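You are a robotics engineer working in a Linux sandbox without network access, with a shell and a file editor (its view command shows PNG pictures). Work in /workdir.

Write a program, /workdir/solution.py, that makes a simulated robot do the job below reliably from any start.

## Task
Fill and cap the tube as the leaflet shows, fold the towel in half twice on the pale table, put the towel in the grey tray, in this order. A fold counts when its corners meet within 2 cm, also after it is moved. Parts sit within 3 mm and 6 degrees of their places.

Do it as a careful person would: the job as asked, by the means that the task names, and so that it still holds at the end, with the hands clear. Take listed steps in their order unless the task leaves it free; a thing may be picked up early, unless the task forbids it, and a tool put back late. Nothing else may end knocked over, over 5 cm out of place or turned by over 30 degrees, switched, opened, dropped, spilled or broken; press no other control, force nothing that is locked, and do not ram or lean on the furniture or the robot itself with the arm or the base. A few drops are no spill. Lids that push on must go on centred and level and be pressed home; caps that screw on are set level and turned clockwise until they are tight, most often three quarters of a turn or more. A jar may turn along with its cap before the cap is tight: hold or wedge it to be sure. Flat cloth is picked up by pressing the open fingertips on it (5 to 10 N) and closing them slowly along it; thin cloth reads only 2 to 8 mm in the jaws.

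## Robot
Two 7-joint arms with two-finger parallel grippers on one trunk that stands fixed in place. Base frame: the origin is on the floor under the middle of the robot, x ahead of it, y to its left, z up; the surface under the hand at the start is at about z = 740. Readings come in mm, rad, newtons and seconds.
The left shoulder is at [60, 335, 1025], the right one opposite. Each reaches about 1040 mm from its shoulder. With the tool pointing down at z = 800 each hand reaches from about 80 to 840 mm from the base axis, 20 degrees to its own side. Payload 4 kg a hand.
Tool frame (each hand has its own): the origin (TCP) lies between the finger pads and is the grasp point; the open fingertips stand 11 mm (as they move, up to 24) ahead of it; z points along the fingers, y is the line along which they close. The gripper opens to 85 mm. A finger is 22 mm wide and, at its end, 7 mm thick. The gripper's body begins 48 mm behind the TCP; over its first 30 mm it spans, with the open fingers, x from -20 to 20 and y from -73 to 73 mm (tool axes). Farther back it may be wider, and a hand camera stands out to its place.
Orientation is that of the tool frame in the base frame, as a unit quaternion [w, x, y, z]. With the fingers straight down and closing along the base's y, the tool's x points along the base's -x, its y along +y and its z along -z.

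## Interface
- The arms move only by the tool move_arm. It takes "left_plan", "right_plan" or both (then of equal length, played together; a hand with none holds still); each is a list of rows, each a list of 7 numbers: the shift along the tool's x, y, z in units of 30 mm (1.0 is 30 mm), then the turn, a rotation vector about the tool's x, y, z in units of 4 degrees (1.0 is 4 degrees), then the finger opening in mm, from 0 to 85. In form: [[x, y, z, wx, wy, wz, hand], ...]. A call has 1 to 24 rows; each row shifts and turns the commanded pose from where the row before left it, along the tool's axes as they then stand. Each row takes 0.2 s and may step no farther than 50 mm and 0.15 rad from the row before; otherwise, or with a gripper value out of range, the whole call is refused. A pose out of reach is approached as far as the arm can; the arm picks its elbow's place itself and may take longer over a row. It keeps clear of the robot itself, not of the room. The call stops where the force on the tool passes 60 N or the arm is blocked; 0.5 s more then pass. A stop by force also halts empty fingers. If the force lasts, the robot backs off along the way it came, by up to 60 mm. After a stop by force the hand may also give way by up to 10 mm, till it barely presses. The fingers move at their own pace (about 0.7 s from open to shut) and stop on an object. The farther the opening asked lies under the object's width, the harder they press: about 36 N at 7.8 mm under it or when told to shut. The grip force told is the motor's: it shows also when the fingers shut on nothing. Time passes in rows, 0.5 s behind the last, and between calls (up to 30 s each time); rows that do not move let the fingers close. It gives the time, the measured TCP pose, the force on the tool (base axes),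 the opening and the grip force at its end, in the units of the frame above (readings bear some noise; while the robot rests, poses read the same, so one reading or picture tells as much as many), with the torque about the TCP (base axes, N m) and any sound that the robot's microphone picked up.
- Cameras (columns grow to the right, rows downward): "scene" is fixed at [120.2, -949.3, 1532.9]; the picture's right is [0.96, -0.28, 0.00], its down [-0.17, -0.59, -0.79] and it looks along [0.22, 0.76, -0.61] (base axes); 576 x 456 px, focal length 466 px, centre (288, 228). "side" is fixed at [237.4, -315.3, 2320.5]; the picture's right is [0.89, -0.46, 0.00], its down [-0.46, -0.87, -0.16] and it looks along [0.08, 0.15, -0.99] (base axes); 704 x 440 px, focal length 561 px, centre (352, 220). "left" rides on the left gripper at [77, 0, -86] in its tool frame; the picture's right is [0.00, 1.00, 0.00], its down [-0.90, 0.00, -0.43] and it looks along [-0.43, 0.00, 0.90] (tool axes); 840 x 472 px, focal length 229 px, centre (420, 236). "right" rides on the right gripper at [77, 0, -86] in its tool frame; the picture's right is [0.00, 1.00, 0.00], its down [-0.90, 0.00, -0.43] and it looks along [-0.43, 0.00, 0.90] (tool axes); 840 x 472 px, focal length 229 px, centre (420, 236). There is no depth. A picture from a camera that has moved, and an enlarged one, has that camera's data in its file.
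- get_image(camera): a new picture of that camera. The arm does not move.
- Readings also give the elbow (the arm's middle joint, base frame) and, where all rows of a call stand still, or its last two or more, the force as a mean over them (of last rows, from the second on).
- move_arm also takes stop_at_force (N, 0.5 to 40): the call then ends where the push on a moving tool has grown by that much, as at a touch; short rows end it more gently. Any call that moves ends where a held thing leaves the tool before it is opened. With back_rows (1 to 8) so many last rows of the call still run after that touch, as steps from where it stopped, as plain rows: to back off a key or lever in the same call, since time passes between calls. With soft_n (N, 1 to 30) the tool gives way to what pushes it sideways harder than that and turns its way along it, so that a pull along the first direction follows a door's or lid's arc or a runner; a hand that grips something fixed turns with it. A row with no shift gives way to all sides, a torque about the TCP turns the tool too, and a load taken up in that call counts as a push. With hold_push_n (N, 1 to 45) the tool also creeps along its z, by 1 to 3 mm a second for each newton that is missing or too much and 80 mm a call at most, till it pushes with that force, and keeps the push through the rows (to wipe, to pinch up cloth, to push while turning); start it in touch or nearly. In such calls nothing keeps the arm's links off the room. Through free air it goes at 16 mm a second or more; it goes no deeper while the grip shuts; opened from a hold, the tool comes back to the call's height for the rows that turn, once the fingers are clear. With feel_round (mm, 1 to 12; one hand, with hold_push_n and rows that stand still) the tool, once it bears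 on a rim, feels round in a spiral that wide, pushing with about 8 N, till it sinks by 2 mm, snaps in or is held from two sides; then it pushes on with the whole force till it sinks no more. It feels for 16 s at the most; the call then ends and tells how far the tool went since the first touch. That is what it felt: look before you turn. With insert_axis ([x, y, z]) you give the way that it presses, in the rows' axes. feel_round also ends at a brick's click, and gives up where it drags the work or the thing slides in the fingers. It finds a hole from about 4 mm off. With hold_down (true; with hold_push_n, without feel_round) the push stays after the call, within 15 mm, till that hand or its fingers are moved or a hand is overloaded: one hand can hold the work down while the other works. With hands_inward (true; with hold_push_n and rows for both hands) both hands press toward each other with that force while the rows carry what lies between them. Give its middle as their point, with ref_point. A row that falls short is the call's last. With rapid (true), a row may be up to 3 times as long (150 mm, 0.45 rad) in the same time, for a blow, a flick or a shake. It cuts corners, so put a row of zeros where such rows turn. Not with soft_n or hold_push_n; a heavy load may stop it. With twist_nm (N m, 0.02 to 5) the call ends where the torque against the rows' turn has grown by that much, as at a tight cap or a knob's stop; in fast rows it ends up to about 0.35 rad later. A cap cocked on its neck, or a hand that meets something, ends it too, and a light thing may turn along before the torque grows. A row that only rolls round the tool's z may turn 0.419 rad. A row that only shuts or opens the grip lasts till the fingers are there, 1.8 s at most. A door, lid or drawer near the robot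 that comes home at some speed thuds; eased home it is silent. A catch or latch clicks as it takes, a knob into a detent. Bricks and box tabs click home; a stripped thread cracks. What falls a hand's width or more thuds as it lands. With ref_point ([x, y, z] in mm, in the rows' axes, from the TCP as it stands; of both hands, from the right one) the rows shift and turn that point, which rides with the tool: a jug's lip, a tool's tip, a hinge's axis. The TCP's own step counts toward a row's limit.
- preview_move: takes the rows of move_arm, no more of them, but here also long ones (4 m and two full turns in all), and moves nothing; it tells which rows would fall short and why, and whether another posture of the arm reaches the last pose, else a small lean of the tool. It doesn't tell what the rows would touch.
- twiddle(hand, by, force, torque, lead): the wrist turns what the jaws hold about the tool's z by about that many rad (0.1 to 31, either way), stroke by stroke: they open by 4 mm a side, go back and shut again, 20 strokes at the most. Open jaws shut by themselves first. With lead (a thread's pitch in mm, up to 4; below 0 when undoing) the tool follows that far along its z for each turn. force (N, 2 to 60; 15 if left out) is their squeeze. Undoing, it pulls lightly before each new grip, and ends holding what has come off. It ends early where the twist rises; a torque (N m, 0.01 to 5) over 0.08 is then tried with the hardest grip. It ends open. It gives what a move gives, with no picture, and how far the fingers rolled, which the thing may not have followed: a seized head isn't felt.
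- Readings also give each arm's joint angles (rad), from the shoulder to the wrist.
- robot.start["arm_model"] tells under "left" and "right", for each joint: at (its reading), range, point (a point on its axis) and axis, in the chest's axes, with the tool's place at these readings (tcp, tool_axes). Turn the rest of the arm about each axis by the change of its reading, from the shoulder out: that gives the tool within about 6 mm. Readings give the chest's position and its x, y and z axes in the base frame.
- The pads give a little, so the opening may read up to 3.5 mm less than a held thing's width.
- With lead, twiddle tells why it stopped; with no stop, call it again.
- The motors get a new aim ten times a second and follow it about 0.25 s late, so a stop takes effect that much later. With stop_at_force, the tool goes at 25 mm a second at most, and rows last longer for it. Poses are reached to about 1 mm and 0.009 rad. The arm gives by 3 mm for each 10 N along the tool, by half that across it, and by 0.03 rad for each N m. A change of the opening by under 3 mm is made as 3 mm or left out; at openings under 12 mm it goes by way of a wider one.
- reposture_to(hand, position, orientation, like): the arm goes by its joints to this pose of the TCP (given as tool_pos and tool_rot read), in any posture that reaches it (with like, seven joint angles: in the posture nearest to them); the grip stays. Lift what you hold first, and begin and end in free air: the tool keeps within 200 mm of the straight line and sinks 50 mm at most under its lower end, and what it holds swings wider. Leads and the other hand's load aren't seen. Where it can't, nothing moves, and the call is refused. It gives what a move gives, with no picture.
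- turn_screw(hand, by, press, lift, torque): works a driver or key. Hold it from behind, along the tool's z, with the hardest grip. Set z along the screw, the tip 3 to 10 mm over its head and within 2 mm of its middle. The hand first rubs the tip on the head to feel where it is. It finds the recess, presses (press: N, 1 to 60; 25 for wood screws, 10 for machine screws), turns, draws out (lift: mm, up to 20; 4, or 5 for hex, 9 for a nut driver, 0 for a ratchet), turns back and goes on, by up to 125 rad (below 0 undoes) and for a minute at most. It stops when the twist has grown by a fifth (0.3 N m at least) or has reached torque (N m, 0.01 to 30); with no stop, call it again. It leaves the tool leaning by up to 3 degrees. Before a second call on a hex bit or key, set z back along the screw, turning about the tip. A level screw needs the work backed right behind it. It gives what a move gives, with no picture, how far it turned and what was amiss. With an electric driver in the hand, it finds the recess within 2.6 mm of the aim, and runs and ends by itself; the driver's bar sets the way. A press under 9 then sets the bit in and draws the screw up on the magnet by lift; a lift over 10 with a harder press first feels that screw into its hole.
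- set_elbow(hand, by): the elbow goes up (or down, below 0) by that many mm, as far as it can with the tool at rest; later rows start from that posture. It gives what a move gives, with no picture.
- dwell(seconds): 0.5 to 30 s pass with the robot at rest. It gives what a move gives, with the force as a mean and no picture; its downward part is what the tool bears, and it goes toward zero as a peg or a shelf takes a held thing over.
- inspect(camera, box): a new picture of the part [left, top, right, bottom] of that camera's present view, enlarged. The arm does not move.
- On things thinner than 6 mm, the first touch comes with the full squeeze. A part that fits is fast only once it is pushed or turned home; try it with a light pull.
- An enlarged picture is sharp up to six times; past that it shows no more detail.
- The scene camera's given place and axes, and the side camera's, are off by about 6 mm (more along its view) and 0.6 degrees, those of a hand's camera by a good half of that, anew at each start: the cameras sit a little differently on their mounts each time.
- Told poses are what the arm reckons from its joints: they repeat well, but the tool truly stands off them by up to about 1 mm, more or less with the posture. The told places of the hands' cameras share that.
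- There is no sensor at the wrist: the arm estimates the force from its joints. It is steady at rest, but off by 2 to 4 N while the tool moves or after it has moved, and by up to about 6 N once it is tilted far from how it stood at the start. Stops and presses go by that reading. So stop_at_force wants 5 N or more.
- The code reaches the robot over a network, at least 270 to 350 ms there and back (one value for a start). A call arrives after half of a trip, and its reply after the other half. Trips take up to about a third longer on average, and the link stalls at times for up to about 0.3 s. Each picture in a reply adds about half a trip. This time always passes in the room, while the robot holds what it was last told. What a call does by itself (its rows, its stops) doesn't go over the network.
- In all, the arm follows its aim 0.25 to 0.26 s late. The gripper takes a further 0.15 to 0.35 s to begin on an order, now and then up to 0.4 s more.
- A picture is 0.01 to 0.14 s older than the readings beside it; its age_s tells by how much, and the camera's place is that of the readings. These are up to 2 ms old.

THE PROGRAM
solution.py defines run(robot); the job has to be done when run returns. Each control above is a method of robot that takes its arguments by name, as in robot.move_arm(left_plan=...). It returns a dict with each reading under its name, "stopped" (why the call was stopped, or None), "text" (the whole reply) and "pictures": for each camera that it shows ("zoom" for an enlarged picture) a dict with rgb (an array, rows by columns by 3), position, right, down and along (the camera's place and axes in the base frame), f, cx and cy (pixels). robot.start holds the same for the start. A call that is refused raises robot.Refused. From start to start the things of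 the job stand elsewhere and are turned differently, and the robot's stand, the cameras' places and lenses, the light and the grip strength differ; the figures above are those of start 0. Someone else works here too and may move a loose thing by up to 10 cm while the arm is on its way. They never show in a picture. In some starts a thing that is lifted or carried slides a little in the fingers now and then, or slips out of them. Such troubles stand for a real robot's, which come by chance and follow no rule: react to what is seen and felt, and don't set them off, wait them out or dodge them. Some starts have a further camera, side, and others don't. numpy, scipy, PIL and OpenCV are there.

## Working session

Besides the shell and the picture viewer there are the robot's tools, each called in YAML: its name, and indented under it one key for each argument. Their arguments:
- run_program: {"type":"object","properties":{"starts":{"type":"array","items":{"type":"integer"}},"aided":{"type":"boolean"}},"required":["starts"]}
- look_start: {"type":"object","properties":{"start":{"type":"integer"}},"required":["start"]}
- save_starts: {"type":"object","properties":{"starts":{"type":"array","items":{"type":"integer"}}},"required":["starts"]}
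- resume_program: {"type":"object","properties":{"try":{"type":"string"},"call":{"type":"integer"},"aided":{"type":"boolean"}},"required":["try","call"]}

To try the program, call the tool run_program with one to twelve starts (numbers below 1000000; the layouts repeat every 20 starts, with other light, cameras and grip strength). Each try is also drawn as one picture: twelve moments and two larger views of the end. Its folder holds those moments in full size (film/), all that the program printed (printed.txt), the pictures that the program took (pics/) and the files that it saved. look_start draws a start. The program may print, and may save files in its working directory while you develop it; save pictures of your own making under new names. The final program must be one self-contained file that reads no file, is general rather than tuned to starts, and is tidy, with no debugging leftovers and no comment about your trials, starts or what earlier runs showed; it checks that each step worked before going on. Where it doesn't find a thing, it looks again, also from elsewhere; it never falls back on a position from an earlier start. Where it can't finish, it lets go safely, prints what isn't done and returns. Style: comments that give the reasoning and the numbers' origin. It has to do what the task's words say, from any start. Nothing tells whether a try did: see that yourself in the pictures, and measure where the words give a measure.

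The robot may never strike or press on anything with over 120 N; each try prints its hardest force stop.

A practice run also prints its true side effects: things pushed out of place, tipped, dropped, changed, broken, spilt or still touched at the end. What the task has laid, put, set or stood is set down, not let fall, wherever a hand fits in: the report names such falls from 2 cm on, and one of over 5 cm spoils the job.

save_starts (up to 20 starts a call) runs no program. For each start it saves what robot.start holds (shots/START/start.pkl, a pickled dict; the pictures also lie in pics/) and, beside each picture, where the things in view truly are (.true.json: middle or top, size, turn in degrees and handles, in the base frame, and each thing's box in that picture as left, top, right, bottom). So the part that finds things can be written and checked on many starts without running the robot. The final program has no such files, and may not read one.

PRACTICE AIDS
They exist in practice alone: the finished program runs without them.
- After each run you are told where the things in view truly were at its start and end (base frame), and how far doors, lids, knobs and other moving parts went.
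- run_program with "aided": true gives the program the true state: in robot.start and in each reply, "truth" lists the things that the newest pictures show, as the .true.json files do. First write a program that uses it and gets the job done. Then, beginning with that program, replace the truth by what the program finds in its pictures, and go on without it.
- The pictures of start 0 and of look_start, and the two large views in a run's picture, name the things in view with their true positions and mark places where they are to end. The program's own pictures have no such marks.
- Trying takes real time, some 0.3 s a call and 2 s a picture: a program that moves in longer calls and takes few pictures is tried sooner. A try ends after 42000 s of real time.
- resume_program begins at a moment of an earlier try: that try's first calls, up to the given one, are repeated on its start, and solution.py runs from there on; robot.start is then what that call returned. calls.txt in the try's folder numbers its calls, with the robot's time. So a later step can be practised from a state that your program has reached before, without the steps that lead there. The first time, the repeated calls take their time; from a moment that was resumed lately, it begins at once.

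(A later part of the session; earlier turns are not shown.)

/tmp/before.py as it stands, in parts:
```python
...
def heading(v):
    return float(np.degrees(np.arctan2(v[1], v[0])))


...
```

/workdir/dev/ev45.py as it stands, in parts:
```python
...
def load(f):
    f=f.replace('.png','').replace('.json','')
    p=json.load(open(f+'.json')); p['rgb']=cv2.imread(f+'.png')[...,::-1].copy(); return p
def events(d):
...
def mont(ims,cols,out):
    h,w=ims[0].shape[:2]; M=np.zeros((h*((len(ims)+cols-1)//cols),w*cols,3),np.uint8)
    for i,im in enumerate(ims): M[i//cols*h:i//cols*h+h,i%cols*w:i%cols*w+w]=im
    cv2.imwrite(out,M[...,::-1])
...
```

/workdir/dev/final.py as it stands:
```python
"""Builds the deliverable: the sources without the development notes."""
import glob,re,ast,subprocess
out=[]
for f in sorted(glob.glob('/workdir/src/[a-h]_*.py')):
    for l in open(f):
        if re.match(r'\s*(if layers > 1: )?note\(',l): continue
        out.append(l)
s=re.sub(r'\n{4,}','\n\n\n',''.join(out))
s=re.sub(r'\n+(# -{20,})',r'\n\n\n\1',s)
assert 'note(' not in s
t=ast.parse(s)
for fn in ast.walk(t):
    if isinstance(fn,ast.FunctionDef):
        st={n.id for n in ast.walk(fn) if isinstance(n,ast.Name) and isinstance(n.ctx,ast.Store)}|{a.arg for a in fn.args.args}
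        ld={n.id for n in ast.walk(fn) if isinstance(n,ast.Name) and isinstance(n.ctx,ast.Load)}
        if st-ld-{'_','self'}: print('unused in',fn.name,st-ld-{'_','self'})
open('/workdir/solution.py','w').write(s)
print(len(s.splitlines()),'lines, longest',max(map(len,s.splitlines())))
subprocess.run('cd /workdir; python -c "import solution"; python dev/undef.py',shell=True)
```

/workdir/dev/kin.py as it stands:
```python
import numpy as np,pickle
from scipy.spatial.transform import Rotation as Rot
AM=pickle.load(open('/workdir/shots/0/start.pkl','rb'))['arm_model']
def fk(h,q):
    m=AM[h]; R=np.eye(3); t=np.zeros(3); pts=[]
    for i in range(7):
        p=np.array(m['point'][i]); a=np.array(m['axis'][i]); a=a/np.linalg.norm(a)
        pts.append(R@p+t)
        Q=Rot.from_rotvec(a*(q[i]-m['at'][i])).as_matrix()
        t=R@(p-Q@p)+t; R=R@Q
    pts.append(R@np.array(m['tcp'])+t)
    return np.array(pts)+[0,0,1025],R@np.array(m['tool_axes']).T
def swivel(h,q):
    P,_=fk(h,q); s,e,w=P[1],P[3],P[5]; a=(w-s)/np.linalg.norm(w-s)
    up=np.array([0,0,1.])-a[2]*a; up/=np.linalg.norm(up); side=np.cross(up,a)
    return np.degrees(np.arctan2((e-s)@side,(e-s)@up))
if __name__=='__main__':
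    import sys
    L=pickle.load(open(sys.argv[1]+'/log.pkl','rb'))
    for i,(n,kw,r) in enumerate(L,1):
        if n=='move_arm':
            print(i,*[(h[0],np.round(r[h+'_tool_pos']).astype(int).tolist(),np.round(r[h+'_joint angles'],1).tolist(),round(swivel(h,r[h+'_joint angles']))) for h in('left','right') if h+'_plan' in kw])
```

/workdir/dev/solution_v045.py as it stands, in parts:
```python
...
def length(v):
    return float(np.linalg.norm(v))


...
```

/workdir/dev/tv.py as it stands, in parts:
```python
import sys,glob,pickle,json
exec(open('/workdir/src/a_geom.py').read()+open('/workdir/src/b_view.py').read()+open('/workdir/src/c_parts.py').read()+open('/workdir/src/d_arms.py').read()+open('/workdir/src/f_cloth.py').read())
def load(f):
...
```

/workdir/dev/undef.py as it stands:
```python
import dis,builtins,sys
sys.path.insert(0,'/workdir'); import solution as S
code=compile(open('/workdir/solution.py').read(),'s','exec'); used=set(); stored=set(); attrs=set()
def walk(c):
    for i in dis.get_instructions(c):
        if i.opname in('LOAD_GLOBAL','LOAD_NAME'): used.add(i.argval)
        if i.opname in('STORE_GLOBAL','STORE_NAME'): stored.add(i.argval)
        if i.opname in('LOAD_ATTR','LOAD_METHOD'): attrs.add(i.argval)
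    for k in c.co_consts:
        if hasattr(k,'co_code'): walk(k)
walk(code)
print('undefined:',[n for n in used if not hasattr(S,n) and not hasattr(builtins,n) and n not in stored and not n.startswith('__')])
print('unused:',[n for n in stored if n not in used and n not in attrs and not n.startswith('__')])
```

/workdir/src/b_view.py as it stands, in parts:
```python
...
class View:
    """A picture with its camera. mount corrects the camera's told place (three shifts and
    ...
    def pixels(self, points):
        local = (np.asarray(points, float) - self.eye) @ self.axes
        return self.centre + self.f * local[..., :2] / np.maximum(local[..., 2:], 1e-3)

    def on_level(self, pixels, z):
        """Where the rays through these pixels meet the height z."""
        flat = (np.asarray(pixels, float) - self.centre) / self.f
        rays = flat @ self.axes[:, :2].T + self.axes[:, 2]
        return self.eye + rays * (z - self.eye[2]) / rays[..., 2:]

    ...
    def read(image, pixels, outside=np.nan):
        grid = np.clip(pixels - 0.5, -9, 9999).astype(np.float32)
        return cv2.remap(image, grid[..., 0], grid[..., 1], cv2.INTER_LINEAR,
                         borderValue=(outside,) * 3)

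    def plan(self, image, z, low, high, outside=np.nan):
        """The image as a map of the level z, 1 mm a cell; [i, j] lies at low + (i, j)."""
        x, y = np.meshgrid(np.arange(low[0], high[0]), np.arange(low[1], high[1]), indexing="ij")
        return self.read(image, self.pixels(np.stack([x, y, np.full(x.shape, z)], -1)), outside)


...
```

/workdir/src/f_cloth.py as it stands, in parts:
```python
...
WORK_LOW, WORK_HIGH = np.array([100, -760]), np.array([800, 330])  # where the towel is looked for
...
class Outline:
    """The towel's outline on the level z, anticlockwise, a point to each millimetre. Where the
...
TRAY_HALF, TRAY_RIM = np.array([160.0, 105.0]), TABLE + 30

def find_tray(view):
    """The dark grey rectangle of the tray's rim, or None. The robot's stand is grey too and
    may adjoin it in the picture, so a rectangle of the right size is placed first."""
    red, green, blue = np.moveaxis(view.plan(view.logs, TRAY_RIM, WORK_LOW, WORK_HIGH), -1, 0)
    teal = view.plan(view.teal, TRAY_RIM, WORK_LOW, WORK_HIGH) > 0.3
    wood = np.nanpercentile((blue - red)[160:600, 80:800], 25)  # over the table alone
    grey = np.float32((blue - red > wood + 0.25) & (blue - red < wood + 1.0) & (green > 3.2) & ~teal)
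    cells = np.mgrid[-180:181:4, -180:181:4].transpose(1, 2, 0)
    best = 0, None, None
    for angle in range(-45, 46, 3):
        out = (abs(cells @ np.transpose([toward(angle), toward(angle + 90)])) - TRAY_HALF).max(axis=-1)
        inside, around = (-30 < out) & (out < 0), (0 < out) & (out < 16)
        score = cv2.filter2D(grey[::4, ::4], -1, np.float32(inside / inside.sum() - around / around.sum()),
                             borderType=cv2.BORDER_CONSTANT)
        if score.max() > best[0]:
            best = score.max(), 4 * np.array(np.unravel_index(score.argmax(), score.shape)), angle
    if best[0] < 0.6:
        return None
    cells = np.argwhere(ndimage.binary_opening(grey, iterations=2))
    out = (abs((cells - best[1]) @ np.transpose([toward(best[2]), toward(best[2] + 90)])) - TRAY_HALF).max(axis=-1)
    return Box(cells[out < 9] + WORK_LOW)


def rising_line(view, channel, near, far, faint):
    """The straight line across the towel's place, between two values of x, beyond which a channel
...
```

View /tmp/m1.png

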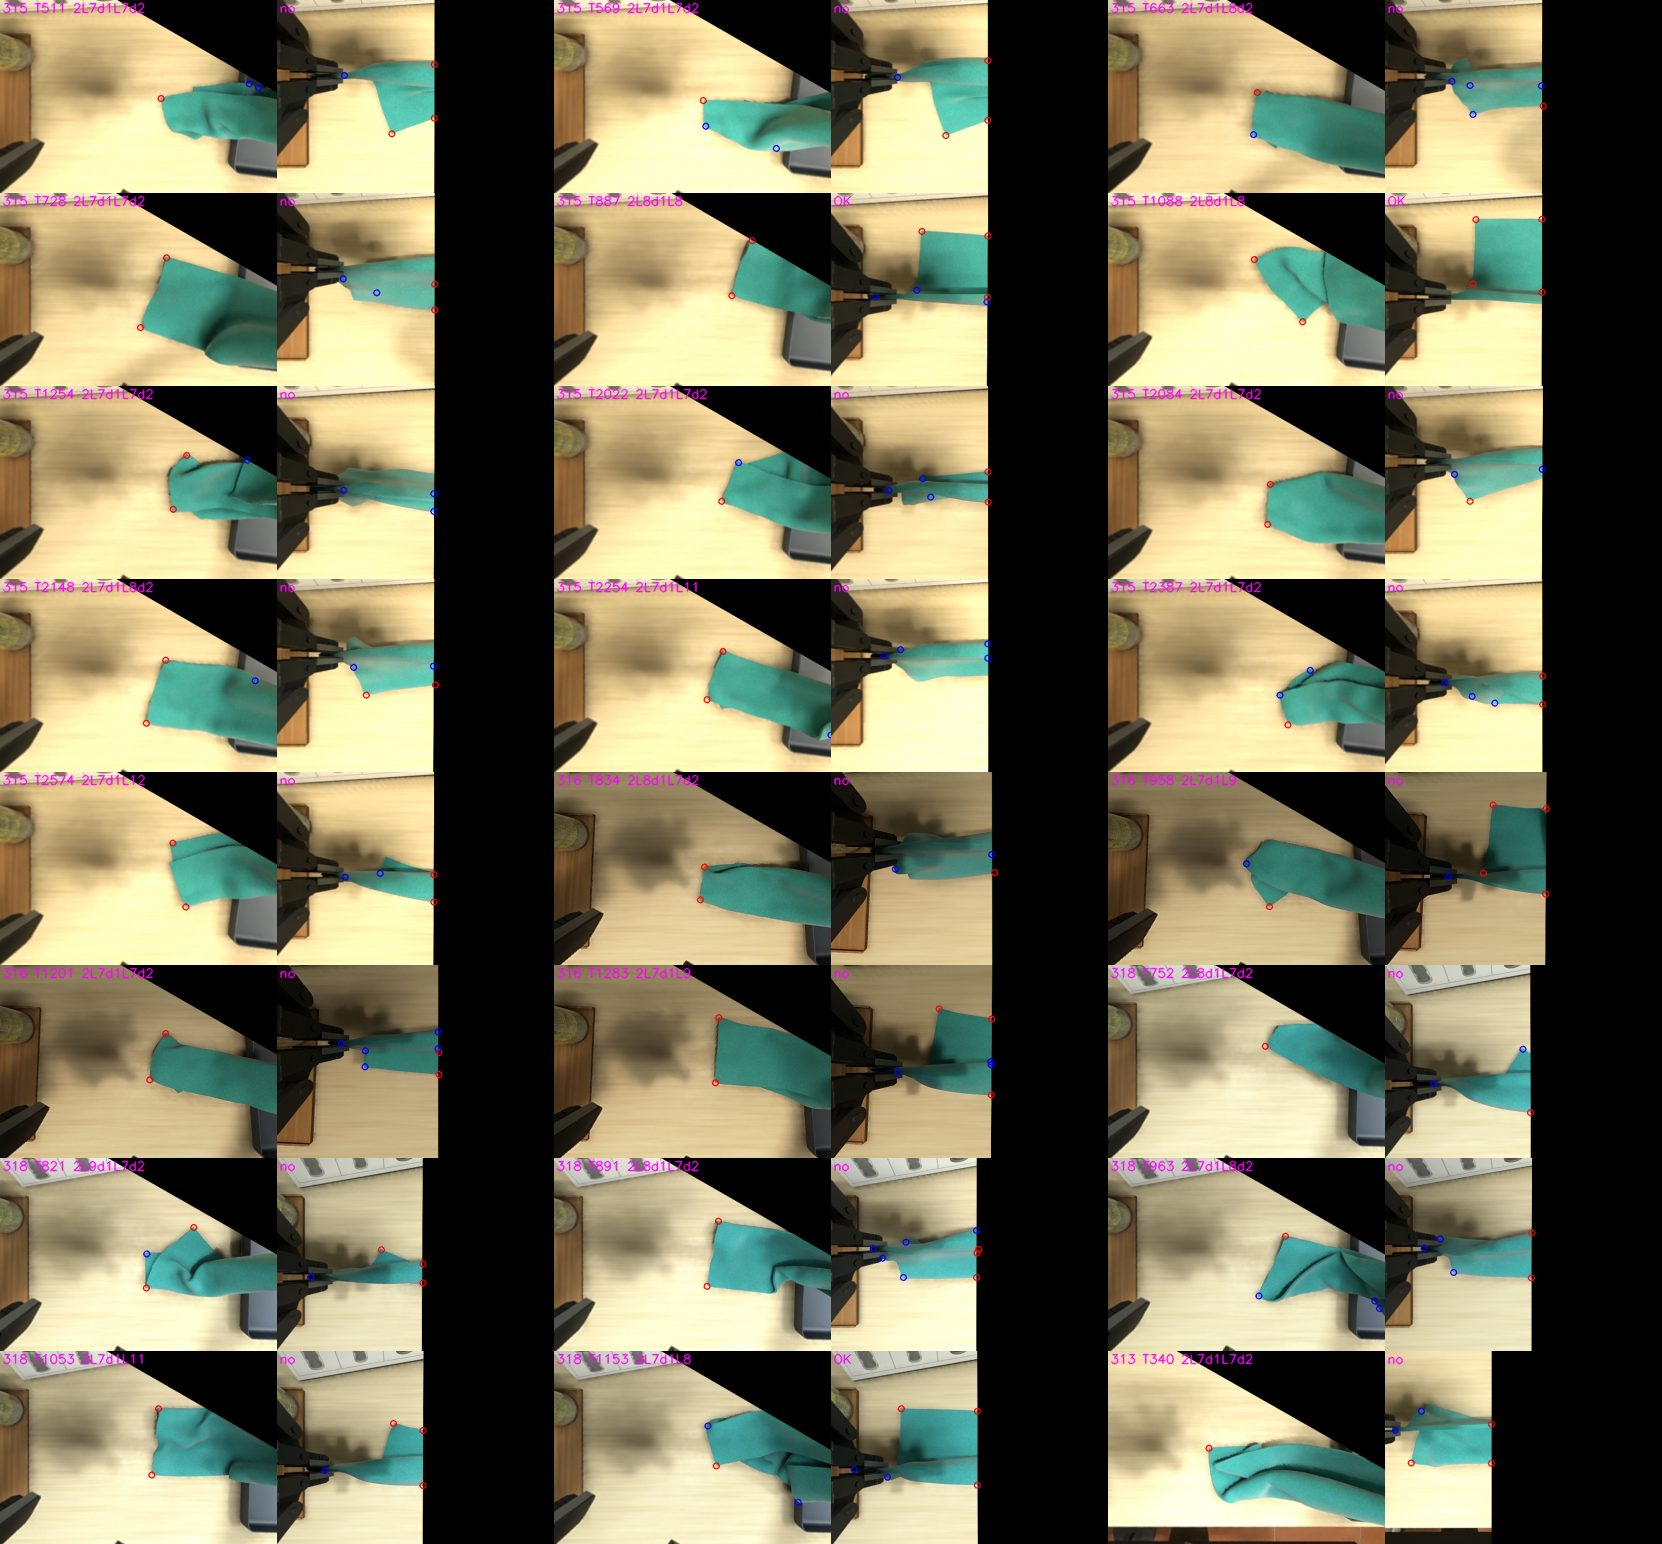

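View /tmp/m2.png

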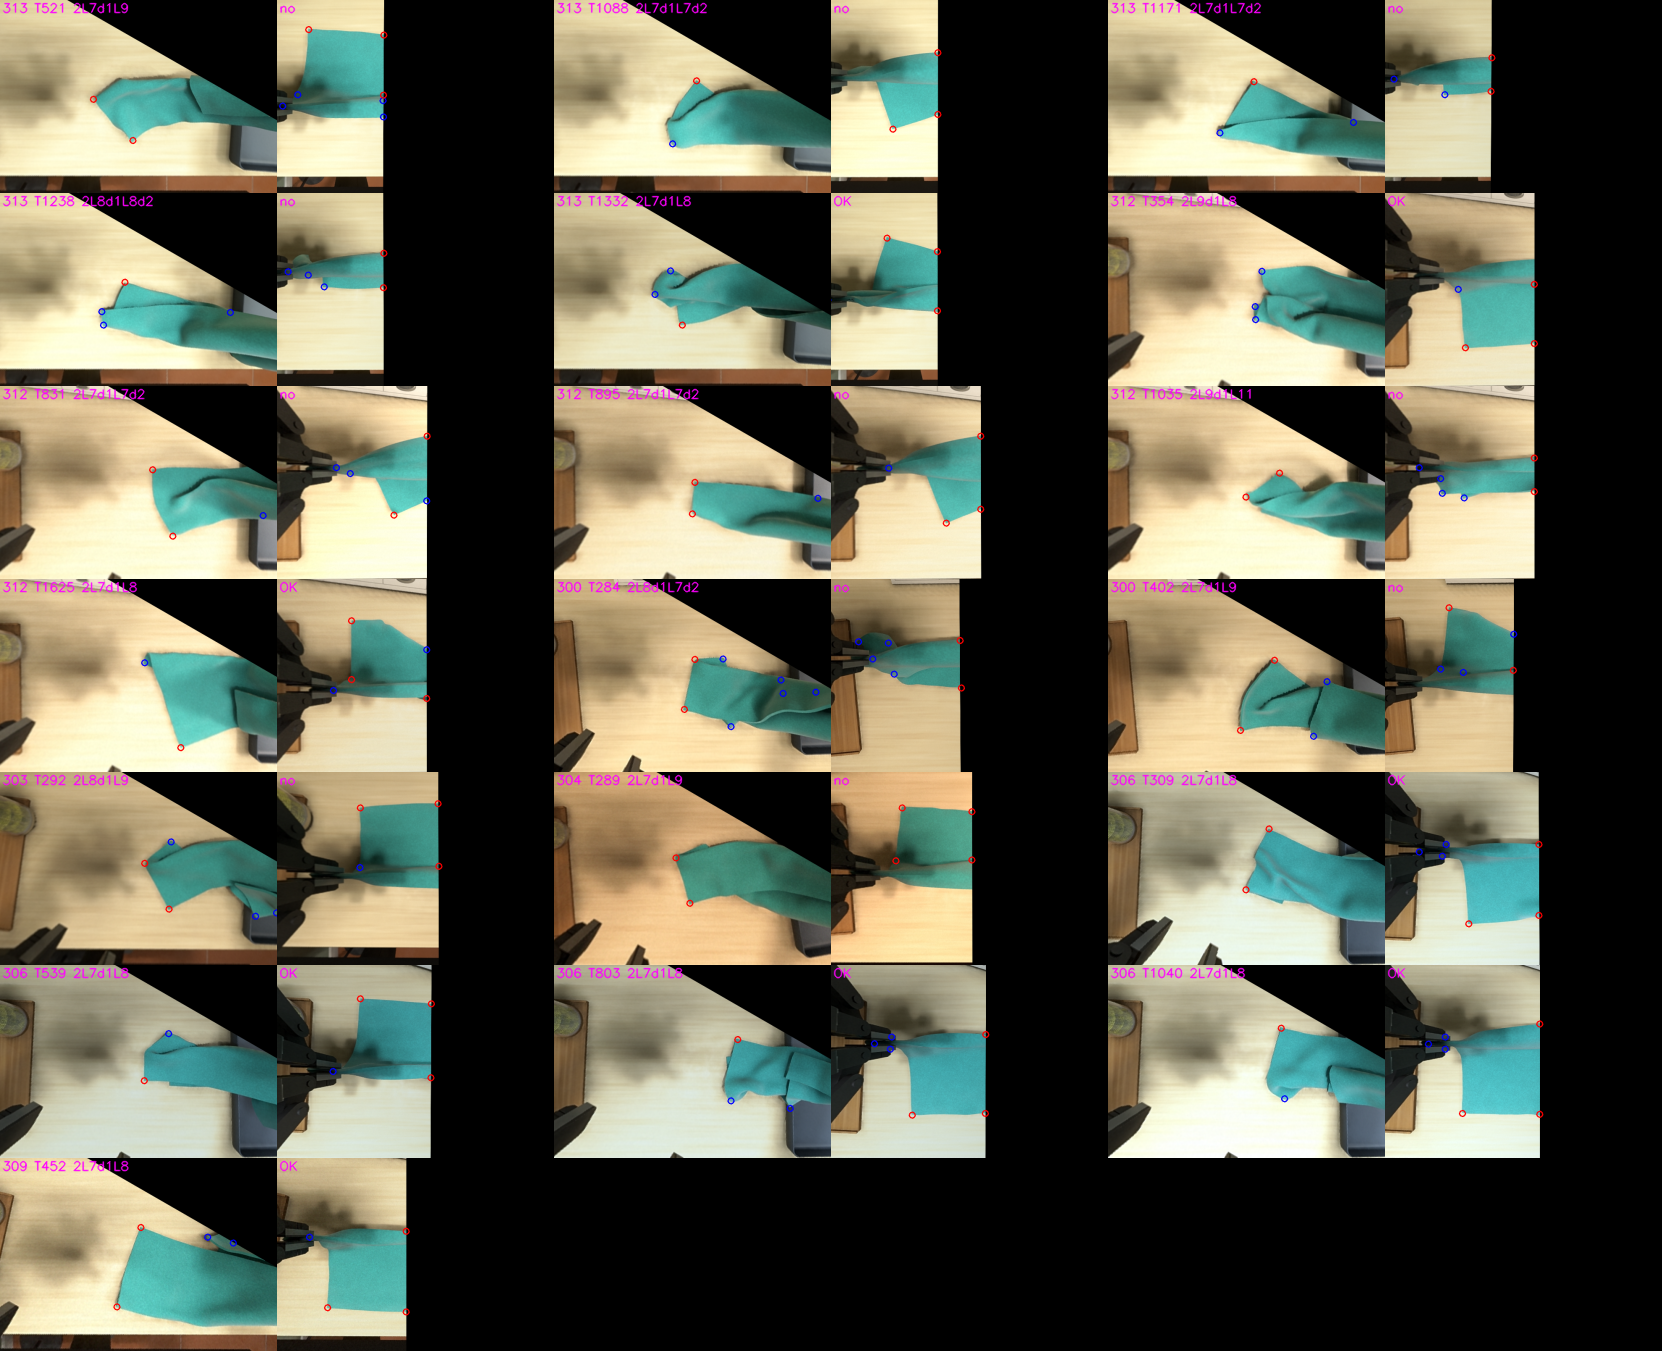

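```bash
cd /workdir && cat > dev/z45.py <<'E'
from ev45 import *
ims=[]
for a in sys.argv[1:]:
    st,n=a.split(':')
    v=View(load(f'runs/045_start{st}/pics/{n}_zoom.png'))
    c=v.on_level(np.array(v.rgb.shape[1::-1])/2,760)[:2].round()
    x,y=np.meshgrid(np.arange(c[0]+55,c[0]-55,-.3),np.arange(c[1]+55,c[1]-55,-.3),indexing='ij')
    im=np.nan_to_num(v.read(np.float32(v.rgb),v.pixels(np.stack([x,y,np.full(x.shape,758.)],-1)),0)).astype(np.uint8).copy()
    cv2.putText(im,a,(2,14),0,0.5,(255,0,255),1,cv2.LINE_AA); cv2.line(im,(5,360),(72,360),(255,0,0),2)
    ims.append(im)
mont(ims,5,'/tmp/m1.png')
E
python dev/z45.py 304:296 304:334 304:356 306:286 306:327 306:407 306:448 306:523 306:561 315:522 315:614 312:360 312:383 313:403 313:426
```

```text
(no output)
```

View /tmp/m1.png

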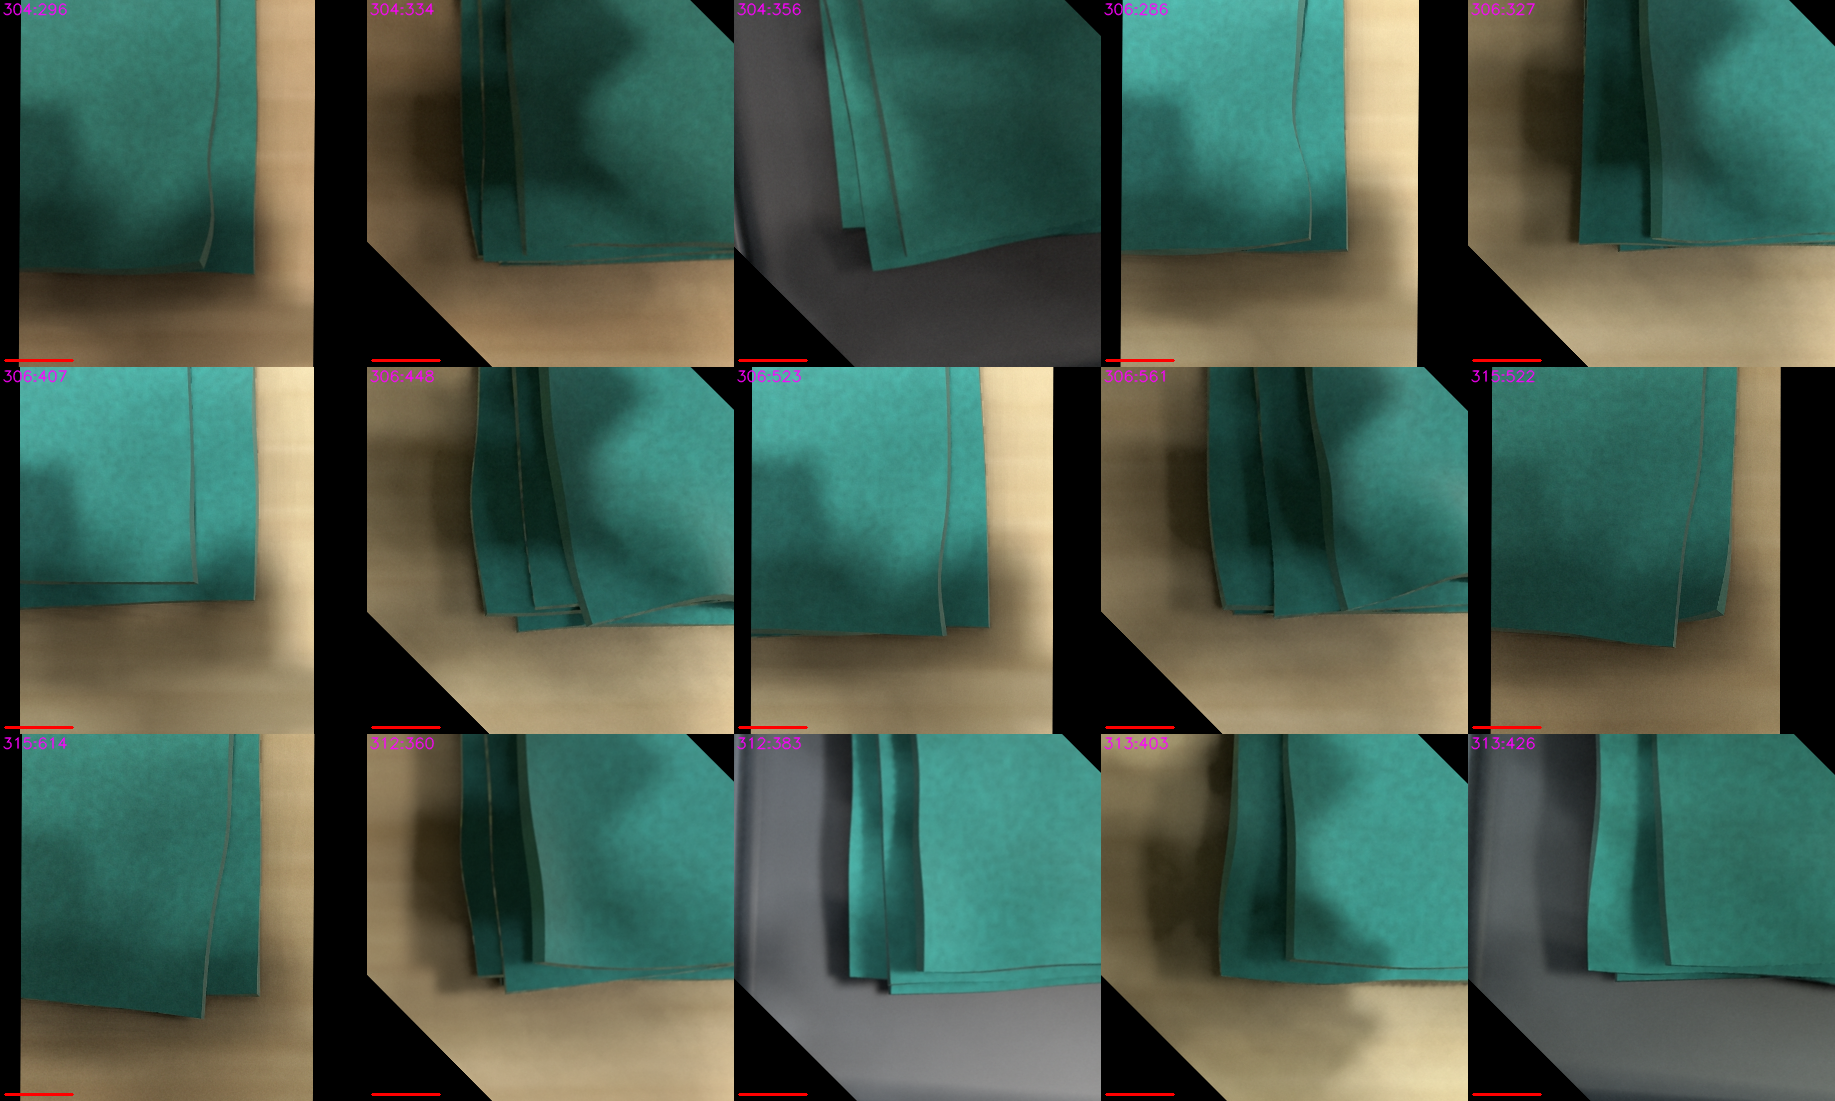

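```bash
cd /workdir && sed -n 438,476p runs/045_start315/calls.txt | tr '\n' ';'; echo; for s in 300:289 303:249 304:255 306:246 309:300 312:273 313:318 316:649 318:552; do n=${s#*:}; sed -n "$n,$((n+8))p" runs/045_start${s%:*}/calls.txt | cut -d' ' -f2,4 | tr '\n' ';'; echo; done; cat dev/joints.py | head -20; ls runs/044_start131 | head -20
```

```text
438 939.9 s get_image;439 944.3 s move_arm;440 945.8 s reposture_to;441 950.2 s move_arm;442 951.9 s move_arm;443 952.2 s get_image;444 952.9 s get_image;445 954.8 s move_arm;446 956.8 s move_arm;447 960.5 s move_arm;448 961.9 s move_arm;449 966.2 s move_arm;450 968.3 s move_arm;451 970.6 s dwell;452 975.4 s move_arm;453 975.7 s get_image;454 976.4 s get_image;455 980.7 s move_arm;456 981.1 s get_image;457 981.8 s get_image;458 984.2 s move_arm;459 985.7 s move_arm;460 987.7 s move_arm;461 989.2 s move_arm;462 991.0 s move_arm;463 992.5 s move_arm;464 992.9 s get_image;465 993.4 s inspect;466 995.0 s move_arm;467 996.4 s set_elbow;468 1000.9 s move_arm;469 1002.5 s move_arm;470 1003.6 s move_arm;471 1009.2 s move_arm;472 1010.7 s move_arm;473 1011.0 s get_image;474 1015.0 s move_arm;475 1015.3 s get_image;476 1017.1 s move_arm;
548.4 inspect;550.1 move_arm;551.7 set_elbow;555.2 move_arm;556.8 set_elbow;562.5 move_arm;563.9 move_arm;564.2 get_image;568.8 move_arm;
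425.7 inspect;427.5 move_arm;431.8 move_arm;433.8 set_elbow;439.5 move_arm;440.8 move_arm;441.1 get_image;445.6 move_arm;448.1 reposture_to;
413.6 inspect;415.2 move_arm;418.8 move_arm;420.3 set_elbow;425.9 move_arm;427.4 move_arm;427.7 get_image;432.3 move_arm;434.3 reposture_to;
414.7 inspect;416.3 move_arm;419.8 move_arm;423.1 set_elbow;428.9 move_arm;430.4 move_arm;430.8 get_image;435.6 move_arm;437.9 reposture_to;
578.4 inspect;580.0 move_arm;581.5 set_elbow;585.7 move_arm;587.2 set_elbow;592.9 move_arm;594.4 move_arm;594.7 get_image;599.3 move_arm;
494.8 inspect;496.3 move_arm;497.7 set_elbow;501.1 move_arm;502.9 set_elbow;508.5 move_arm;509.7 move_arm;510.0 get_image;514.3 move_arm;
630.5 inspect;632.3 move_arm;633.8 set_elbow;637.4 move_arm;643.0 move_arm;644.5 move_arm;644.8 get_image;649.3 move_arm;651.4 reposture_to;
1448.3 inspect;1449.8 move_arm;1451.8 set_elbow;1455.3 move_arm;1457.1 set_elbow;1462.8 move_arm;1464.2 move_arm;1464.5 get_image;1469.1 move_arm;
1256.6 inspect;1258.3 move_arm;1259.7 set_elbow;1263.1 move_arm;1265.0 set_elbow;1270.7 move_arm;1272.1 move_arm;1272.4 get_image;1276.6 move_arm;
import pickle,sys,numpy as np
run,st,a,b=sys.argv[1],sys.argv[2],int(sys.argv[3]),int(sys.argv[4])
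hs=sys.argv[5:] or ['left']
L=pickle.load(open(f'runs/{run}_start{st}/log.pkl','rb'))
sys.path.insert(0,'.')
from scipy.spatial.transform import Rotation
def yawof(q):
    w,x,y,z=q; R=Rotation.from_quat([x,y,z,w]).as_matrix(); return np.degrees(np.arctan2(-R[1,0],-R[0,0])), np.degrees(np.arccos(-R[2,2]))
for i,(n,kw,r) in enumerate(L,1):
    if a<=i<=b and 'time_s' in r and 'left_tool_pos' in r:
        o='#%d %s t%.0f'%(i,n[:6],r['time_s'])
        for h in hs:
            o+=' | %s p%s yaw%.0f/%.0f j%s e%s'%(h[0],np.round(r[h+'_tool_pos']).astype(int),*yawof(r[h+'_tool_rot']),np.round(r[h+'_joint angles'],2),np.round(r[h+'_elbow']).astype(int))
        ex=[l for l in r['text'].split('\n') if l and not l.startswith(('left_','right_','chest','time_s','left joints','right joints')) and 'force on the tool changed' not in l]
        print(o,' '.join(k[0] for k in kw if k.endswith('plan')),' / '.join(e[:230] for e in ex))
002_left.pkl
002_left.png
004_left.pkl
004_left.png
006_left.pkl
006_left.png
008_left.pkl
008_left.png
010_left.pkl
010_left.png
011_leftz.pkl
011_leftz.png
016_right.pkl
016_right.png
019_right.pkl
019_right.png
021_right.pkl
021_right.png
023_right.pkl
023_right.png
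```

```bash
cd /workdir && python - <<'E'
import pickle,glob,numpy as np,sys
sys.path.insert(0,'dev')
from kin import swivel
for d in sorted(glob.glob('runs/044_start*')):
    try: L=pickle.load(open(d+'/log.pkl','rb'))
    except Exception as e: print(d,e); continue
    prev=None;out=[]
    for i,(n,kw,r) in enumerate(L):
        if not isinstance(r,dict) or 'left_tool_pos' not in r: continue
        p=np.array(r['left_tool_pos'])
        if np.linalg.norm(p-(400,310,1070))<15 and prev is not None and np.linalg.norm(np.array(prev['left_tool_pos'])-p)>50:
            out.append((round(r['time_s']),np.round(prev['left_tool_pos']).astype(int).tolist(),np.round(prev['left_elbow'][:2]).astype(int).tolist(),np.round(prev['left_joint angles'],1).tolist(),'->',np.round(r['left_elbow'][:2]).astype(int).tolist(),np.round(r['left_joint angles'],1).tolist()))
        prev=r
    for o in out:
        if o[5][1]>400: print(d[-3:],*o)
E
```

```text
121 367 [305, 21, 880] [210, 229] [0.6, 0.4, -0.4, 1.9, 0.2, 0.8, 0.4] -> [105, 406] [-0.9, 0.2, -1.2, 1.7, 0.2, 1.4, 2.3]
122 216 [312, 18, 880] [196, 214] [0.7, 0.4, -0.2, 1.9, 0.1, 0.8, 0.6] -> [108, 416] [-1.0, 0.2, -1.3, 1.7, 0.2, 1.4, 2.3]
123 347 [316, -23, 880] [226, 202] [0.7, 0.5, -0.4, 1.8, 0.2, 0.9, 0.4] -> [144, 497] [-1.0, 0.5, -1.6, 1.7, 0.5, 1.5, 2.0]
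130 242 [318, -4, 880] [217, 211] [0.7, 0.5, -0.3, 1.8, 0.2, 0.8, 0.5] -> [120, 445] [-1.0, 0.3, -1.4, 1.7, 0.3, 1.4, 2.2]
```

```bash
cd /workdir && cat > dev/tr45.py <<'E'
from ev45 import *
import re
def cases():
    for d in sorted(glob.glob('runs/045_start*')):
        if d.endswith('308'): continue
        ev=[e for e in events(d) if e['kind']=='R'][:5]
        for e in ev: yield d[-3:]+':'+os.path.basename(e['f'])[:3],load(e['f']),int(d[-3:])%20
    for d in sorted(glob.glob('runs/04[34]_start*')):
        for f in sorted(glob.glob(d+'/*_right.pkl'))[:4]:
            p=pickle.load(open(f,'rb')); p['rgb']=cv2.imread(f[:-4]+'.png')[...,::-1].copy()
            yield d[5:]+':'+os.path.basename(f)[:3],p,int(d.split('start')[1])%20
    for d in sorted(glob.glob('shots/*')):
        yield d,pickle.load(open(d+'/start.pkl','rb'))['pictures']['right'],int(d[6:])%20
TR={}
for d in glob.glob('shots/*'):
    for f in glob.glob(d+'/pics/*.true.json'):
        J=json.load(open(f)); J=J if isinstance(J,list) else J.get('things',J)
        for t in J:
            if 'tray' in t.get('name',''): TR[int(d[6:])%20]=t
if __name__=='__main__':
    print(TR[1],len(TR))
    for name,p,lay in cases():
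        v=View(p); c=np.array(TR[lay].get('top',TR[lay].get('middle'))[:2])
        red,green,blue=np.moveaxis(v.plan(v.logs,TRAY_RIM,WORK_LOW,WORK_HIGH),-1,0)
        wood=np.nanpercentile((blue-red)[160:600,80:800],25); wg=np.nanpercentile(green[160:600,80:800],75)
        i,j=(c-WORK_LOW).astype(int); sl=np.s_[i-120:i+120,j-70:j+70]
        print(name,'wood %.2f g %.2f'%(wood,wg),'tray b-r',np.round(np.nanpercentile((blue-red)[sl]-wood,[5,50,95]),2),'g',np.round(np.nanpercentile(green[sl]-wg,[5,50,95]),2),find_tray(v) is not None)
E
python dev/tr45.py > /tmp/tr.txt 2>&1; head -1 /tmp/tr.txt; wc -l /tmp/tr.txt; grep -c False /tmp/tr.txt; sort -t'[' -k2,2 /tmp/tr.txt | head -32; echo; sort -k5,5 -n /tmp/tr.txt | tail -12;  sort -k5,5 -n /tmp/tr.txt | head -6
```

```text
{'name': 'grey tray', 'top': [384.0, -503.0, 744.0], 'size': [200.0, 310.0], 'yaw': 90.0} 20
25 /tmp/tr.txt
5
                          ~~~~~~~~~~~~~~~~~~~~~~~~~~~~~~~~~~~~~~~~^^^^
  File "/workdir/dev/tr45.py", line 23, in <module>
Traceback (most recent call last):
TypeError: 'NoneType' object is not subscriptable
300:201 wood -0.40 g 5.23 tray b-r [0.07 0.26 0.49] g [-2.3  -1.71 -0.41] False
304:216 wood -0.46 g 5.10 tray b-r [0.08 0.45 0.49] g [-2.2  -0.86 -0.61] True
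303:211 wood -0.38 g 5.31 tray b-r [0.09 0.4  0.52] g [-2.64 -1.42 -0.58] False
301:224 wood -0.41 g 5.54 tray b-r [0.24 0.26 0.3 ] g [-0.93 -0.66 -0.35] False
301:228 wood -0.43 g 5.51 tray b-r [0.25 0.27 0.3 ] g [-0.66 -0.38 -0.25] False
301:219 wood -0.42 g 5.54 tray b-r [0.26 0.27 0.3 ] g [-0.91 -0.64 -0.38] False
301:221 wood -0.47 g 5.50 tray b-r [0.32 0.33 0.35] g [-0.76 -0.55 -0.42] True
300:197 wood -0.40 g 5.31 tray b-r [0.39 0.42 0.45] g [-0.71 -0.43 -0.37] True
304:207 wood -0.46 g 5.31 tray b-r [0.4  0.41 0.43] g [-0.84 -0.62 -0.46] True
300:191 wood -0.40 g 5.40 tray b-r [0.4  0.42 0.44] g [-0.77 -0.6  -0.47] True
303:202 wood -0.37 g 5.34 tray b-r [0.4  0.42 0.44] g [-0.85 -0.64 -0.51] True
304:209 wood -0.46 g 5.19 tray b-r [0.41 0.42 0.44] g [-0.86 -0.6  -0.44] True
300:194 wood -0.40 g 5.31 tray b-r [0.41 0.43 0.44] g [-0.81 -0.59 -0.47] True
303:204 wood -0.38 g 5.29 tray b-r [0.41 0.43 0.45] g [-0.87 -0.61 -0.48] True
304:204 wood -0.47 g 5.20 tray b-r [0.41 0.43 0.45] g [-0.97 -0.62 -0.41] True
300:188 wood -0.40 g 5.31 tray b-r [0.42 0.44 0.46] g [-0.91 -0.64 -0.44] True
303:198 wood -0.38 g 5.28 tray b-r [0.42 0.44 0.46] g [-0.98 -0.75 -0.57] True
304:212 wood -0.47 g 5.23 tray b-r [0.44 0.46 0.49] g [-1.18 -0.55 -0.5 ] True
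303:206 wood -0.38 g 5.29 tray b-r [0.44 0.46 0.5 ] g [-0.65 -0.54 -0.49] True
{'name': 'grey tray', 'top': [384.0, -503.0, 744.0], 'size': [200.0, 310.0], 'yaw': 90.0} 20
    v=View(p); c=np.array(TR[lay].get('top',TR[lay].get('middle'))[:2])

303:206 wood -0.38 g 5.29 tray b-r [0.44 0.46 0.5 ] g [-0.65 -0.54 -0.49] True
300:188 wood -0.40 g 5.31 tray b-r [0.42 0.44 0.46] g [-0.91 -0.64 -0.44] True
300:194 wood -0.40 g 5.31 tray b-r [0.41 0.43 0.44] g [-0.81 -0.59 -0.47] True
300:197 wood -0.40 g 5.31 tray b-r [0.39 0.42 0.45] g [-0.71 -0.43 -0.37] True
303:211 wood -0.38 g 5.31 tray b-r [0.09 0.4  0.52] g [-2.64 -1.42 -0.58] False
304:207 wood -0.46 g 5.31 tray b-r [0.4  0.41 0.43] g [-0.84 -0.62 -0.46] True
303:202 wood -0.37 g 5.34 tray b-r [0.4  0.42 0.44] g [-0.85 -0.64 -0.51] True
300:191 wood -0.40 g 5.40 tray b-r [0.4  0.42 0.44] g [-0.77 -0.6  -0.47] True
301:221 wood -0.47 g 5.50 tray b-r [0.32 0.33 0.35] g [-0.76 -0.55 -0.42] True
301:228 wood -0.43 g 5.51 tray b-r [0.25 0.27 0.3 ] g [-0.66 -0.38 -0.25] False
301:219 wood -0.42 g 5.54 tray b-r [0.26 0.27 0.3 ] g [-0.91 -0.64 -0.38] False
301:224 wood -0.41 g 5.54 tray b-r [0.24 0.26 0.3 ] g [-0.93 -0.66 -0.35] False
                          ~~~~~~~~~~~~~~~~~~~~~~~~~~~~~~~~~~~~~~~~^^^^
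    v=View(p); c=np.array(TR[lay].get('top',TR[lay].get('middle'))[:2])
  File "/workdir/dev/tr45.py", line 23, in <module>
Traceback (most recent call last):
TypeError: 'NoneType' object is not subscriptable
{'name': 'grey tray', 'top': [384.0, -503.0, 744.0], 'size': [200.0, 310.0], 'yaw': 90.0} 20
```

```bash
cd /workdir && python - <<'E'
s=open('src/f_cloth.py').read()
old=s[s.index("    wood = np.nanpercentile((blue - red)"):s.index("    cells = np.mgrid[-180:181:4")]
new='''    table = np.s_[160:600, 80:800]
    cooler = blue - red - np.nanpercentile((blue - red)[table], 25)
    darker = np.nanpercentile(green[table], 75) - green
    # The tray is cooler than the wood by 0.4. In glare the wood's red clips and it pales, but then
    # the tray is much the darker.
    grey = np.float32((cooler > np.where(darker > 0.2, 0.1, 0.25)) & (cooler < 1) & (green > 3.2) & ~teal)
'''
s=s.replace(old,new); open('src/f_cloth.py','w').write(s)
E
python dev/final.py; cat > /tmp/tr2.py <<'E'
import sys; sys.path.insert(0,'/workdir/dev')
from tr45 import *
import importlib.util
sp=importlib.util.spec_from_file_location('old','/workdir/dev/solution_v045.py'); old=importlib.util.module_from_spec(sp); sp.loader.exec_module(old)
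from multiprocessing import Pool
def job(a):
    name,p,lay=a
    c=np.array((TR[lay].get('top') or TR[lay].get('middle'))[:2]); out=[]
    rgb=p['rgb']
    for g in (1,0.6,1.25,1.5):
        p['rgb']=np.clip(rgb*g,0,255).astype(np.uint8)
        for m in ((old,sys.modules['solution']) if g==1 else (sys.modules['solution'],)):
            b=m.find_tray(m.View(p)); out.append('--' if b is None else '%2.0f/%3.0fx%3.0f'%(length(b.centre-c),*b.half))
    return name+' '+'  '.join(out)
C=[c for c in cases() if c[0][:3]!='sho' and np.linalg.norm(np.array(c[1]['position'][:2])-(420,-470))<170]
C=C[:48]+C[48::3]
with Pool(8) as P: print('\n'.join(P.map(job,C)))
E
nproc; time python /tmp/tr2.py
```

```text
undefined: []
unused: ['clear', 'green']
unused in rings {'arc'}
1946 lines, longest 125
2multiprocessing.pool.RemoteTraceback: 
"""
Traceback (most recent call last):
  File "/tmp/tr2.py", line 8, in job
    c=np.array((TR[lay].get('top') or TR[lay].get('middle'))[:2]); out=[]
               ~~~~~~~~~~~~~~~~~~~~~~~~~~~~~~~~~~~~~~~~~~~~~^^^^
TypeError: 'NoneType' object is not subscriptable
"""

The above exception was the direct cause of the following exception:

Traceback (most recent call last):
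  File "/tmp/tr2.py", line 17, in <module>
    with Pool(8) as P: print('\n'.join(P.map(job,C)))
                                       ~~~~~^^^^^^^
TypeError: 'NoneType' object is not subscriptable

real	0m37.096s
user	1m1.626s
sys	0m7.785s
```

```bash
cd /workdir && sed -i "s/if 'tray' in t.get('name',''): TR/if 'tray' in t.get('name','') and (t.get('top') or t.get('middle')): TR/" dev/tr45.py && sed -i 's/Pool(8)/Pool(2)/; s/C=C\[:48\]+C\[48::3\]/C=C[:44:2]+[c for c in C if c[0][:3]=="301"]+C[44::4]/' /tmp/tr2.py && time python /tmp/tr2.py
```

```text
300:188  3/156x102   2/159x105   2/159x105   3/158x104   3/156x101
300:194  3/156x102   2/159x105   2/159x105   2/158x104   3/155x101
301:221  4/155x101   2/163x107   3/163x108  10/160x105  --
301:228 --   4/157x103   4/156x103  --  --
303:202  1/160x105   0/162x107   0/162x107   0/162x106   1/159x104
304:204  2/156x102   2/159x105   1/159x104   1/159x105   2/156x102
304:209  2/155x101   2/159x104   2/159x104   7/163x112   6/163x105
306:203  1/162x104   1/162x106   0/162x106   0/160x105  --
309:176  3/154x100   2/156x102   3/156x102   3/154x100  --
309:182  2/154x100   2/156x104   2/156x104   1/155x101  --
312:186  9/158x104   8/161x107   8/161x107   9/159x105   9/157x103
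312:192  8/158x103   8/161x106   8/161x106   8/159x104   8/157x101
313:183  7/161x105   6/163x108   6/163x108   6/163x107   7/160x105
315:182  3/160x105   4/163x108   4/163x107   4/163x108   4/163x107
315:188  3/160x105   3/163x107   3/163x107   3/163x107   3/162x107
316:190  3/160x104   3/163x107   3/163x107   3/163x107   4/165x111
316:196  2/160x104   3/163x107   3/163x107   7/164x112   7/165x112
318:190  1/154x101   2/157x104   2/157x104   2/157x104   2/154x101
043_start100:172  5/160x105   4/162x107   4/162x107   4/162x107   5/161x106
043_start100:177  6/160x104   6/162x107   6/162x107   6/162x107   6/162x106
043_start102:160  4/159x105   3/162x107   3/162x107   4/162x107   4/159x104
043_start104:149  2/157x103   1/159x105   1/159x105   1/159x105   7/162x111
301:219 --   7/156x108   6/156x108  --  --
301:221  4/155x101   2/163x107   3/163x108  10/160x105  --
301:224 --  12/162x107  12/161x107  --  --
301:228 --   4/157x103   4/156x103  --  --
043_start104:154  3/157x102   2/159x105   2/159x105   2/159x105   4/158x104
043_start108:221  3/160x105   3/163x107   3/163x107   3/163x107   3/161x105
043_start109:153  3/159x104   4/163x107   4/162x107   4/162x106   3/158x103
043_start114:182  1/158x103   1/160x106   1/160x106   6/163x110   1/158x103
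043_start116:165 12/161x113   4/161x108   5/161x107   5/159x105  --
043_start117:159  8/158x104   7/161x106   7/161x106   7/161x106  13/164x108
043_start118:154  2/156x102   3/159x105   2/159x105   2/158x103   3/154x101
043_start119:155  4/155x102   3/158x105   3/158x105   3/158x104   3/156x101
044_start122:015  2/159x104   3/162x107   3/162x107   3/161x107   5/163x111
044_start123:019  6/155x102   5/158x105   5/158x105   5/158x105   8/163x109
044_start125:021  3/160x104   4/162x107   4/162x107   5/167x108   3/159x104
044_start129:015  3/158x103   3/160x106   3/160x106   3/160x106   4/160x104
044_start130:019  2/162x106   3/165x109   3/165x109   3/165x109   3/165x109
044_start131:021  5/156x102   5/158x104   5/158x104   5/158x104   5/157x104
044_start132:023  5/157x102   5/159x105   5/159x105   5/159x105   6/158x104
044_start137:015  2/158x104   3/161x106   3/161x106   3/161x106   3/160x105
044_start139:018  4/159x104   4/162x107   4/162x107   4/161x106   4/158x103
real	0m32.134s
user	0m51.575s
sys	0m4.577s
```

```bash
cd /workdir && python - <<'E'
s=open('src/f_cloth.py').read()
s=s.replace("def find_tray(view):","def find_tray(view, margin=0.25):")
old=s[s.index("    # The tray is cooler than the wood by 0.4."):s.index("    cells = np.mgrid[-180:181:4")]
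new='''    # The tray is cooler than the wood by 0.4. In glare the wood's red clips and that shrinks, so
    # less and less is asked of what is darker than the table.
    grey = np.float32((cooler > np.where(darker > 0.1, margin, 0.25)) & (cooler < 1) & (green > 3.2) & ~teal)
'''
s=s.replace(old,new)
s=s.replace("""    if best[0] < 0.6:
        return None
""","""    if best[0] < 0.6:
        return find_tray(view, margin - 0.13) if margin > -0.1 else None
""")
open('src/f_cloth.py','w').write(s)
E
python dev/final.py; python /tmp/tr2.py | grep -E "^30[169]|116|--"
cat > /tmp/lf.py <<'E'
import sys; sys.path.insert(0,'/workdir/dev')
from ev45 import *
for d in sorted(glob.glob('runs/045_start*')):
    ev=[e for e in events(d) if e['kind']=='R' and abs(e['j']['position'][2]-1166)<3][:1]
    for e in ev:
        p=load(e['f']); rgb=p['rgb']; out=[]
        top=np.percentile(View(p).plan(np.float32(rgb[...,1]),740,(300,-300),(560,50)),75)
        for g in (0.6,1,255/top,280/top,310/top):
            p['rgb']=np.clip(rgb*g,0,255).astype(np.uint8); v=View(p)
            r=rising_line(v,v.blue,530,800,0.04); o=Outline(v)
            out.append(('--' if r is None else '%.0f/%.0f'%(r[0][0],heading(r[1])))+' a%.0f'%(o.area/100))
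        print(d[-3:],int(top),out)
E
python /tmp/lf.py
```

```text
undefined: []
unused: ['green', 'clear']
unused in rings {'arc'}
1946 lines, longest 125
301:221  4/155x101   4/155x101   4/155x101  11/161x107   4/154x100
301:228 --   4/157x103   4/157x103   4/156x102   3/158x103
306:203  1/162x104   1/162x104   1/161x104   2/157x103   1/159x104
309:176  3/154x100   3/154x100   3/154x100   3/153x 99   3/153x 99
309:182  2/154x100   2/154x100   2/154x100   2/154x102   2/154x101
301:219 --   7/156x108   7/156x108   5/156x102   5/156x103
301:221  4/155x101   4/155x101   4/155x101  11/161x107   4/154x100
301:224 --  11/162x104  11/162x104   5/155x100   5/156x102
301:228 --   4/157x103   4/157x103   4/156x102   3/158x103
043_start116:165 12/161x113  12/161x113  12/161x112   6/159x105   5/158x103
300 201 ['645/1 a293', '644/1 a293', '644/1 a294', '647/-0 a292', '648/-1 a290']
303 200 ['736/-3 a319', '736/-3 a319', '735/-3 a319', '738/-5 a320', '738/-5 a319']
304 198 ['726/10 a310', '727/9 a311', '726/10 a311', '726/10 a311', '727/10 a309']
306 243 ['672/-16 a323', '672/-16 a323', '672/-16 a323', '672/-16 a323', '672/-16 a322']
309 242 ['658/-8 a304', '658/-8 a304', '658/-8 a305', '658/-8 a304', '662/-6 a302']
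312 189 ['625/-7 a320', '625/-7 a321', '625/-7 a319', '626/-7 a318', '625/-7 a317']
313 212 ['772/3 a344', '772/3 a344', '772/3 a344', '778/8 a344', '773/3 a342']
315 158 ['645/2 a320', '645/2 a321', '645/2 a321', '644/2 a321', '644/2 a321']
316 182 ['673/5 a298', '673/5 a301', '672/5 a306', '672/5 a306', '672/5 a306']
318 176 ['631/9 a304', '632/10 a304', '632/10 a304', '632/10 a301', '632/10 a300']
```

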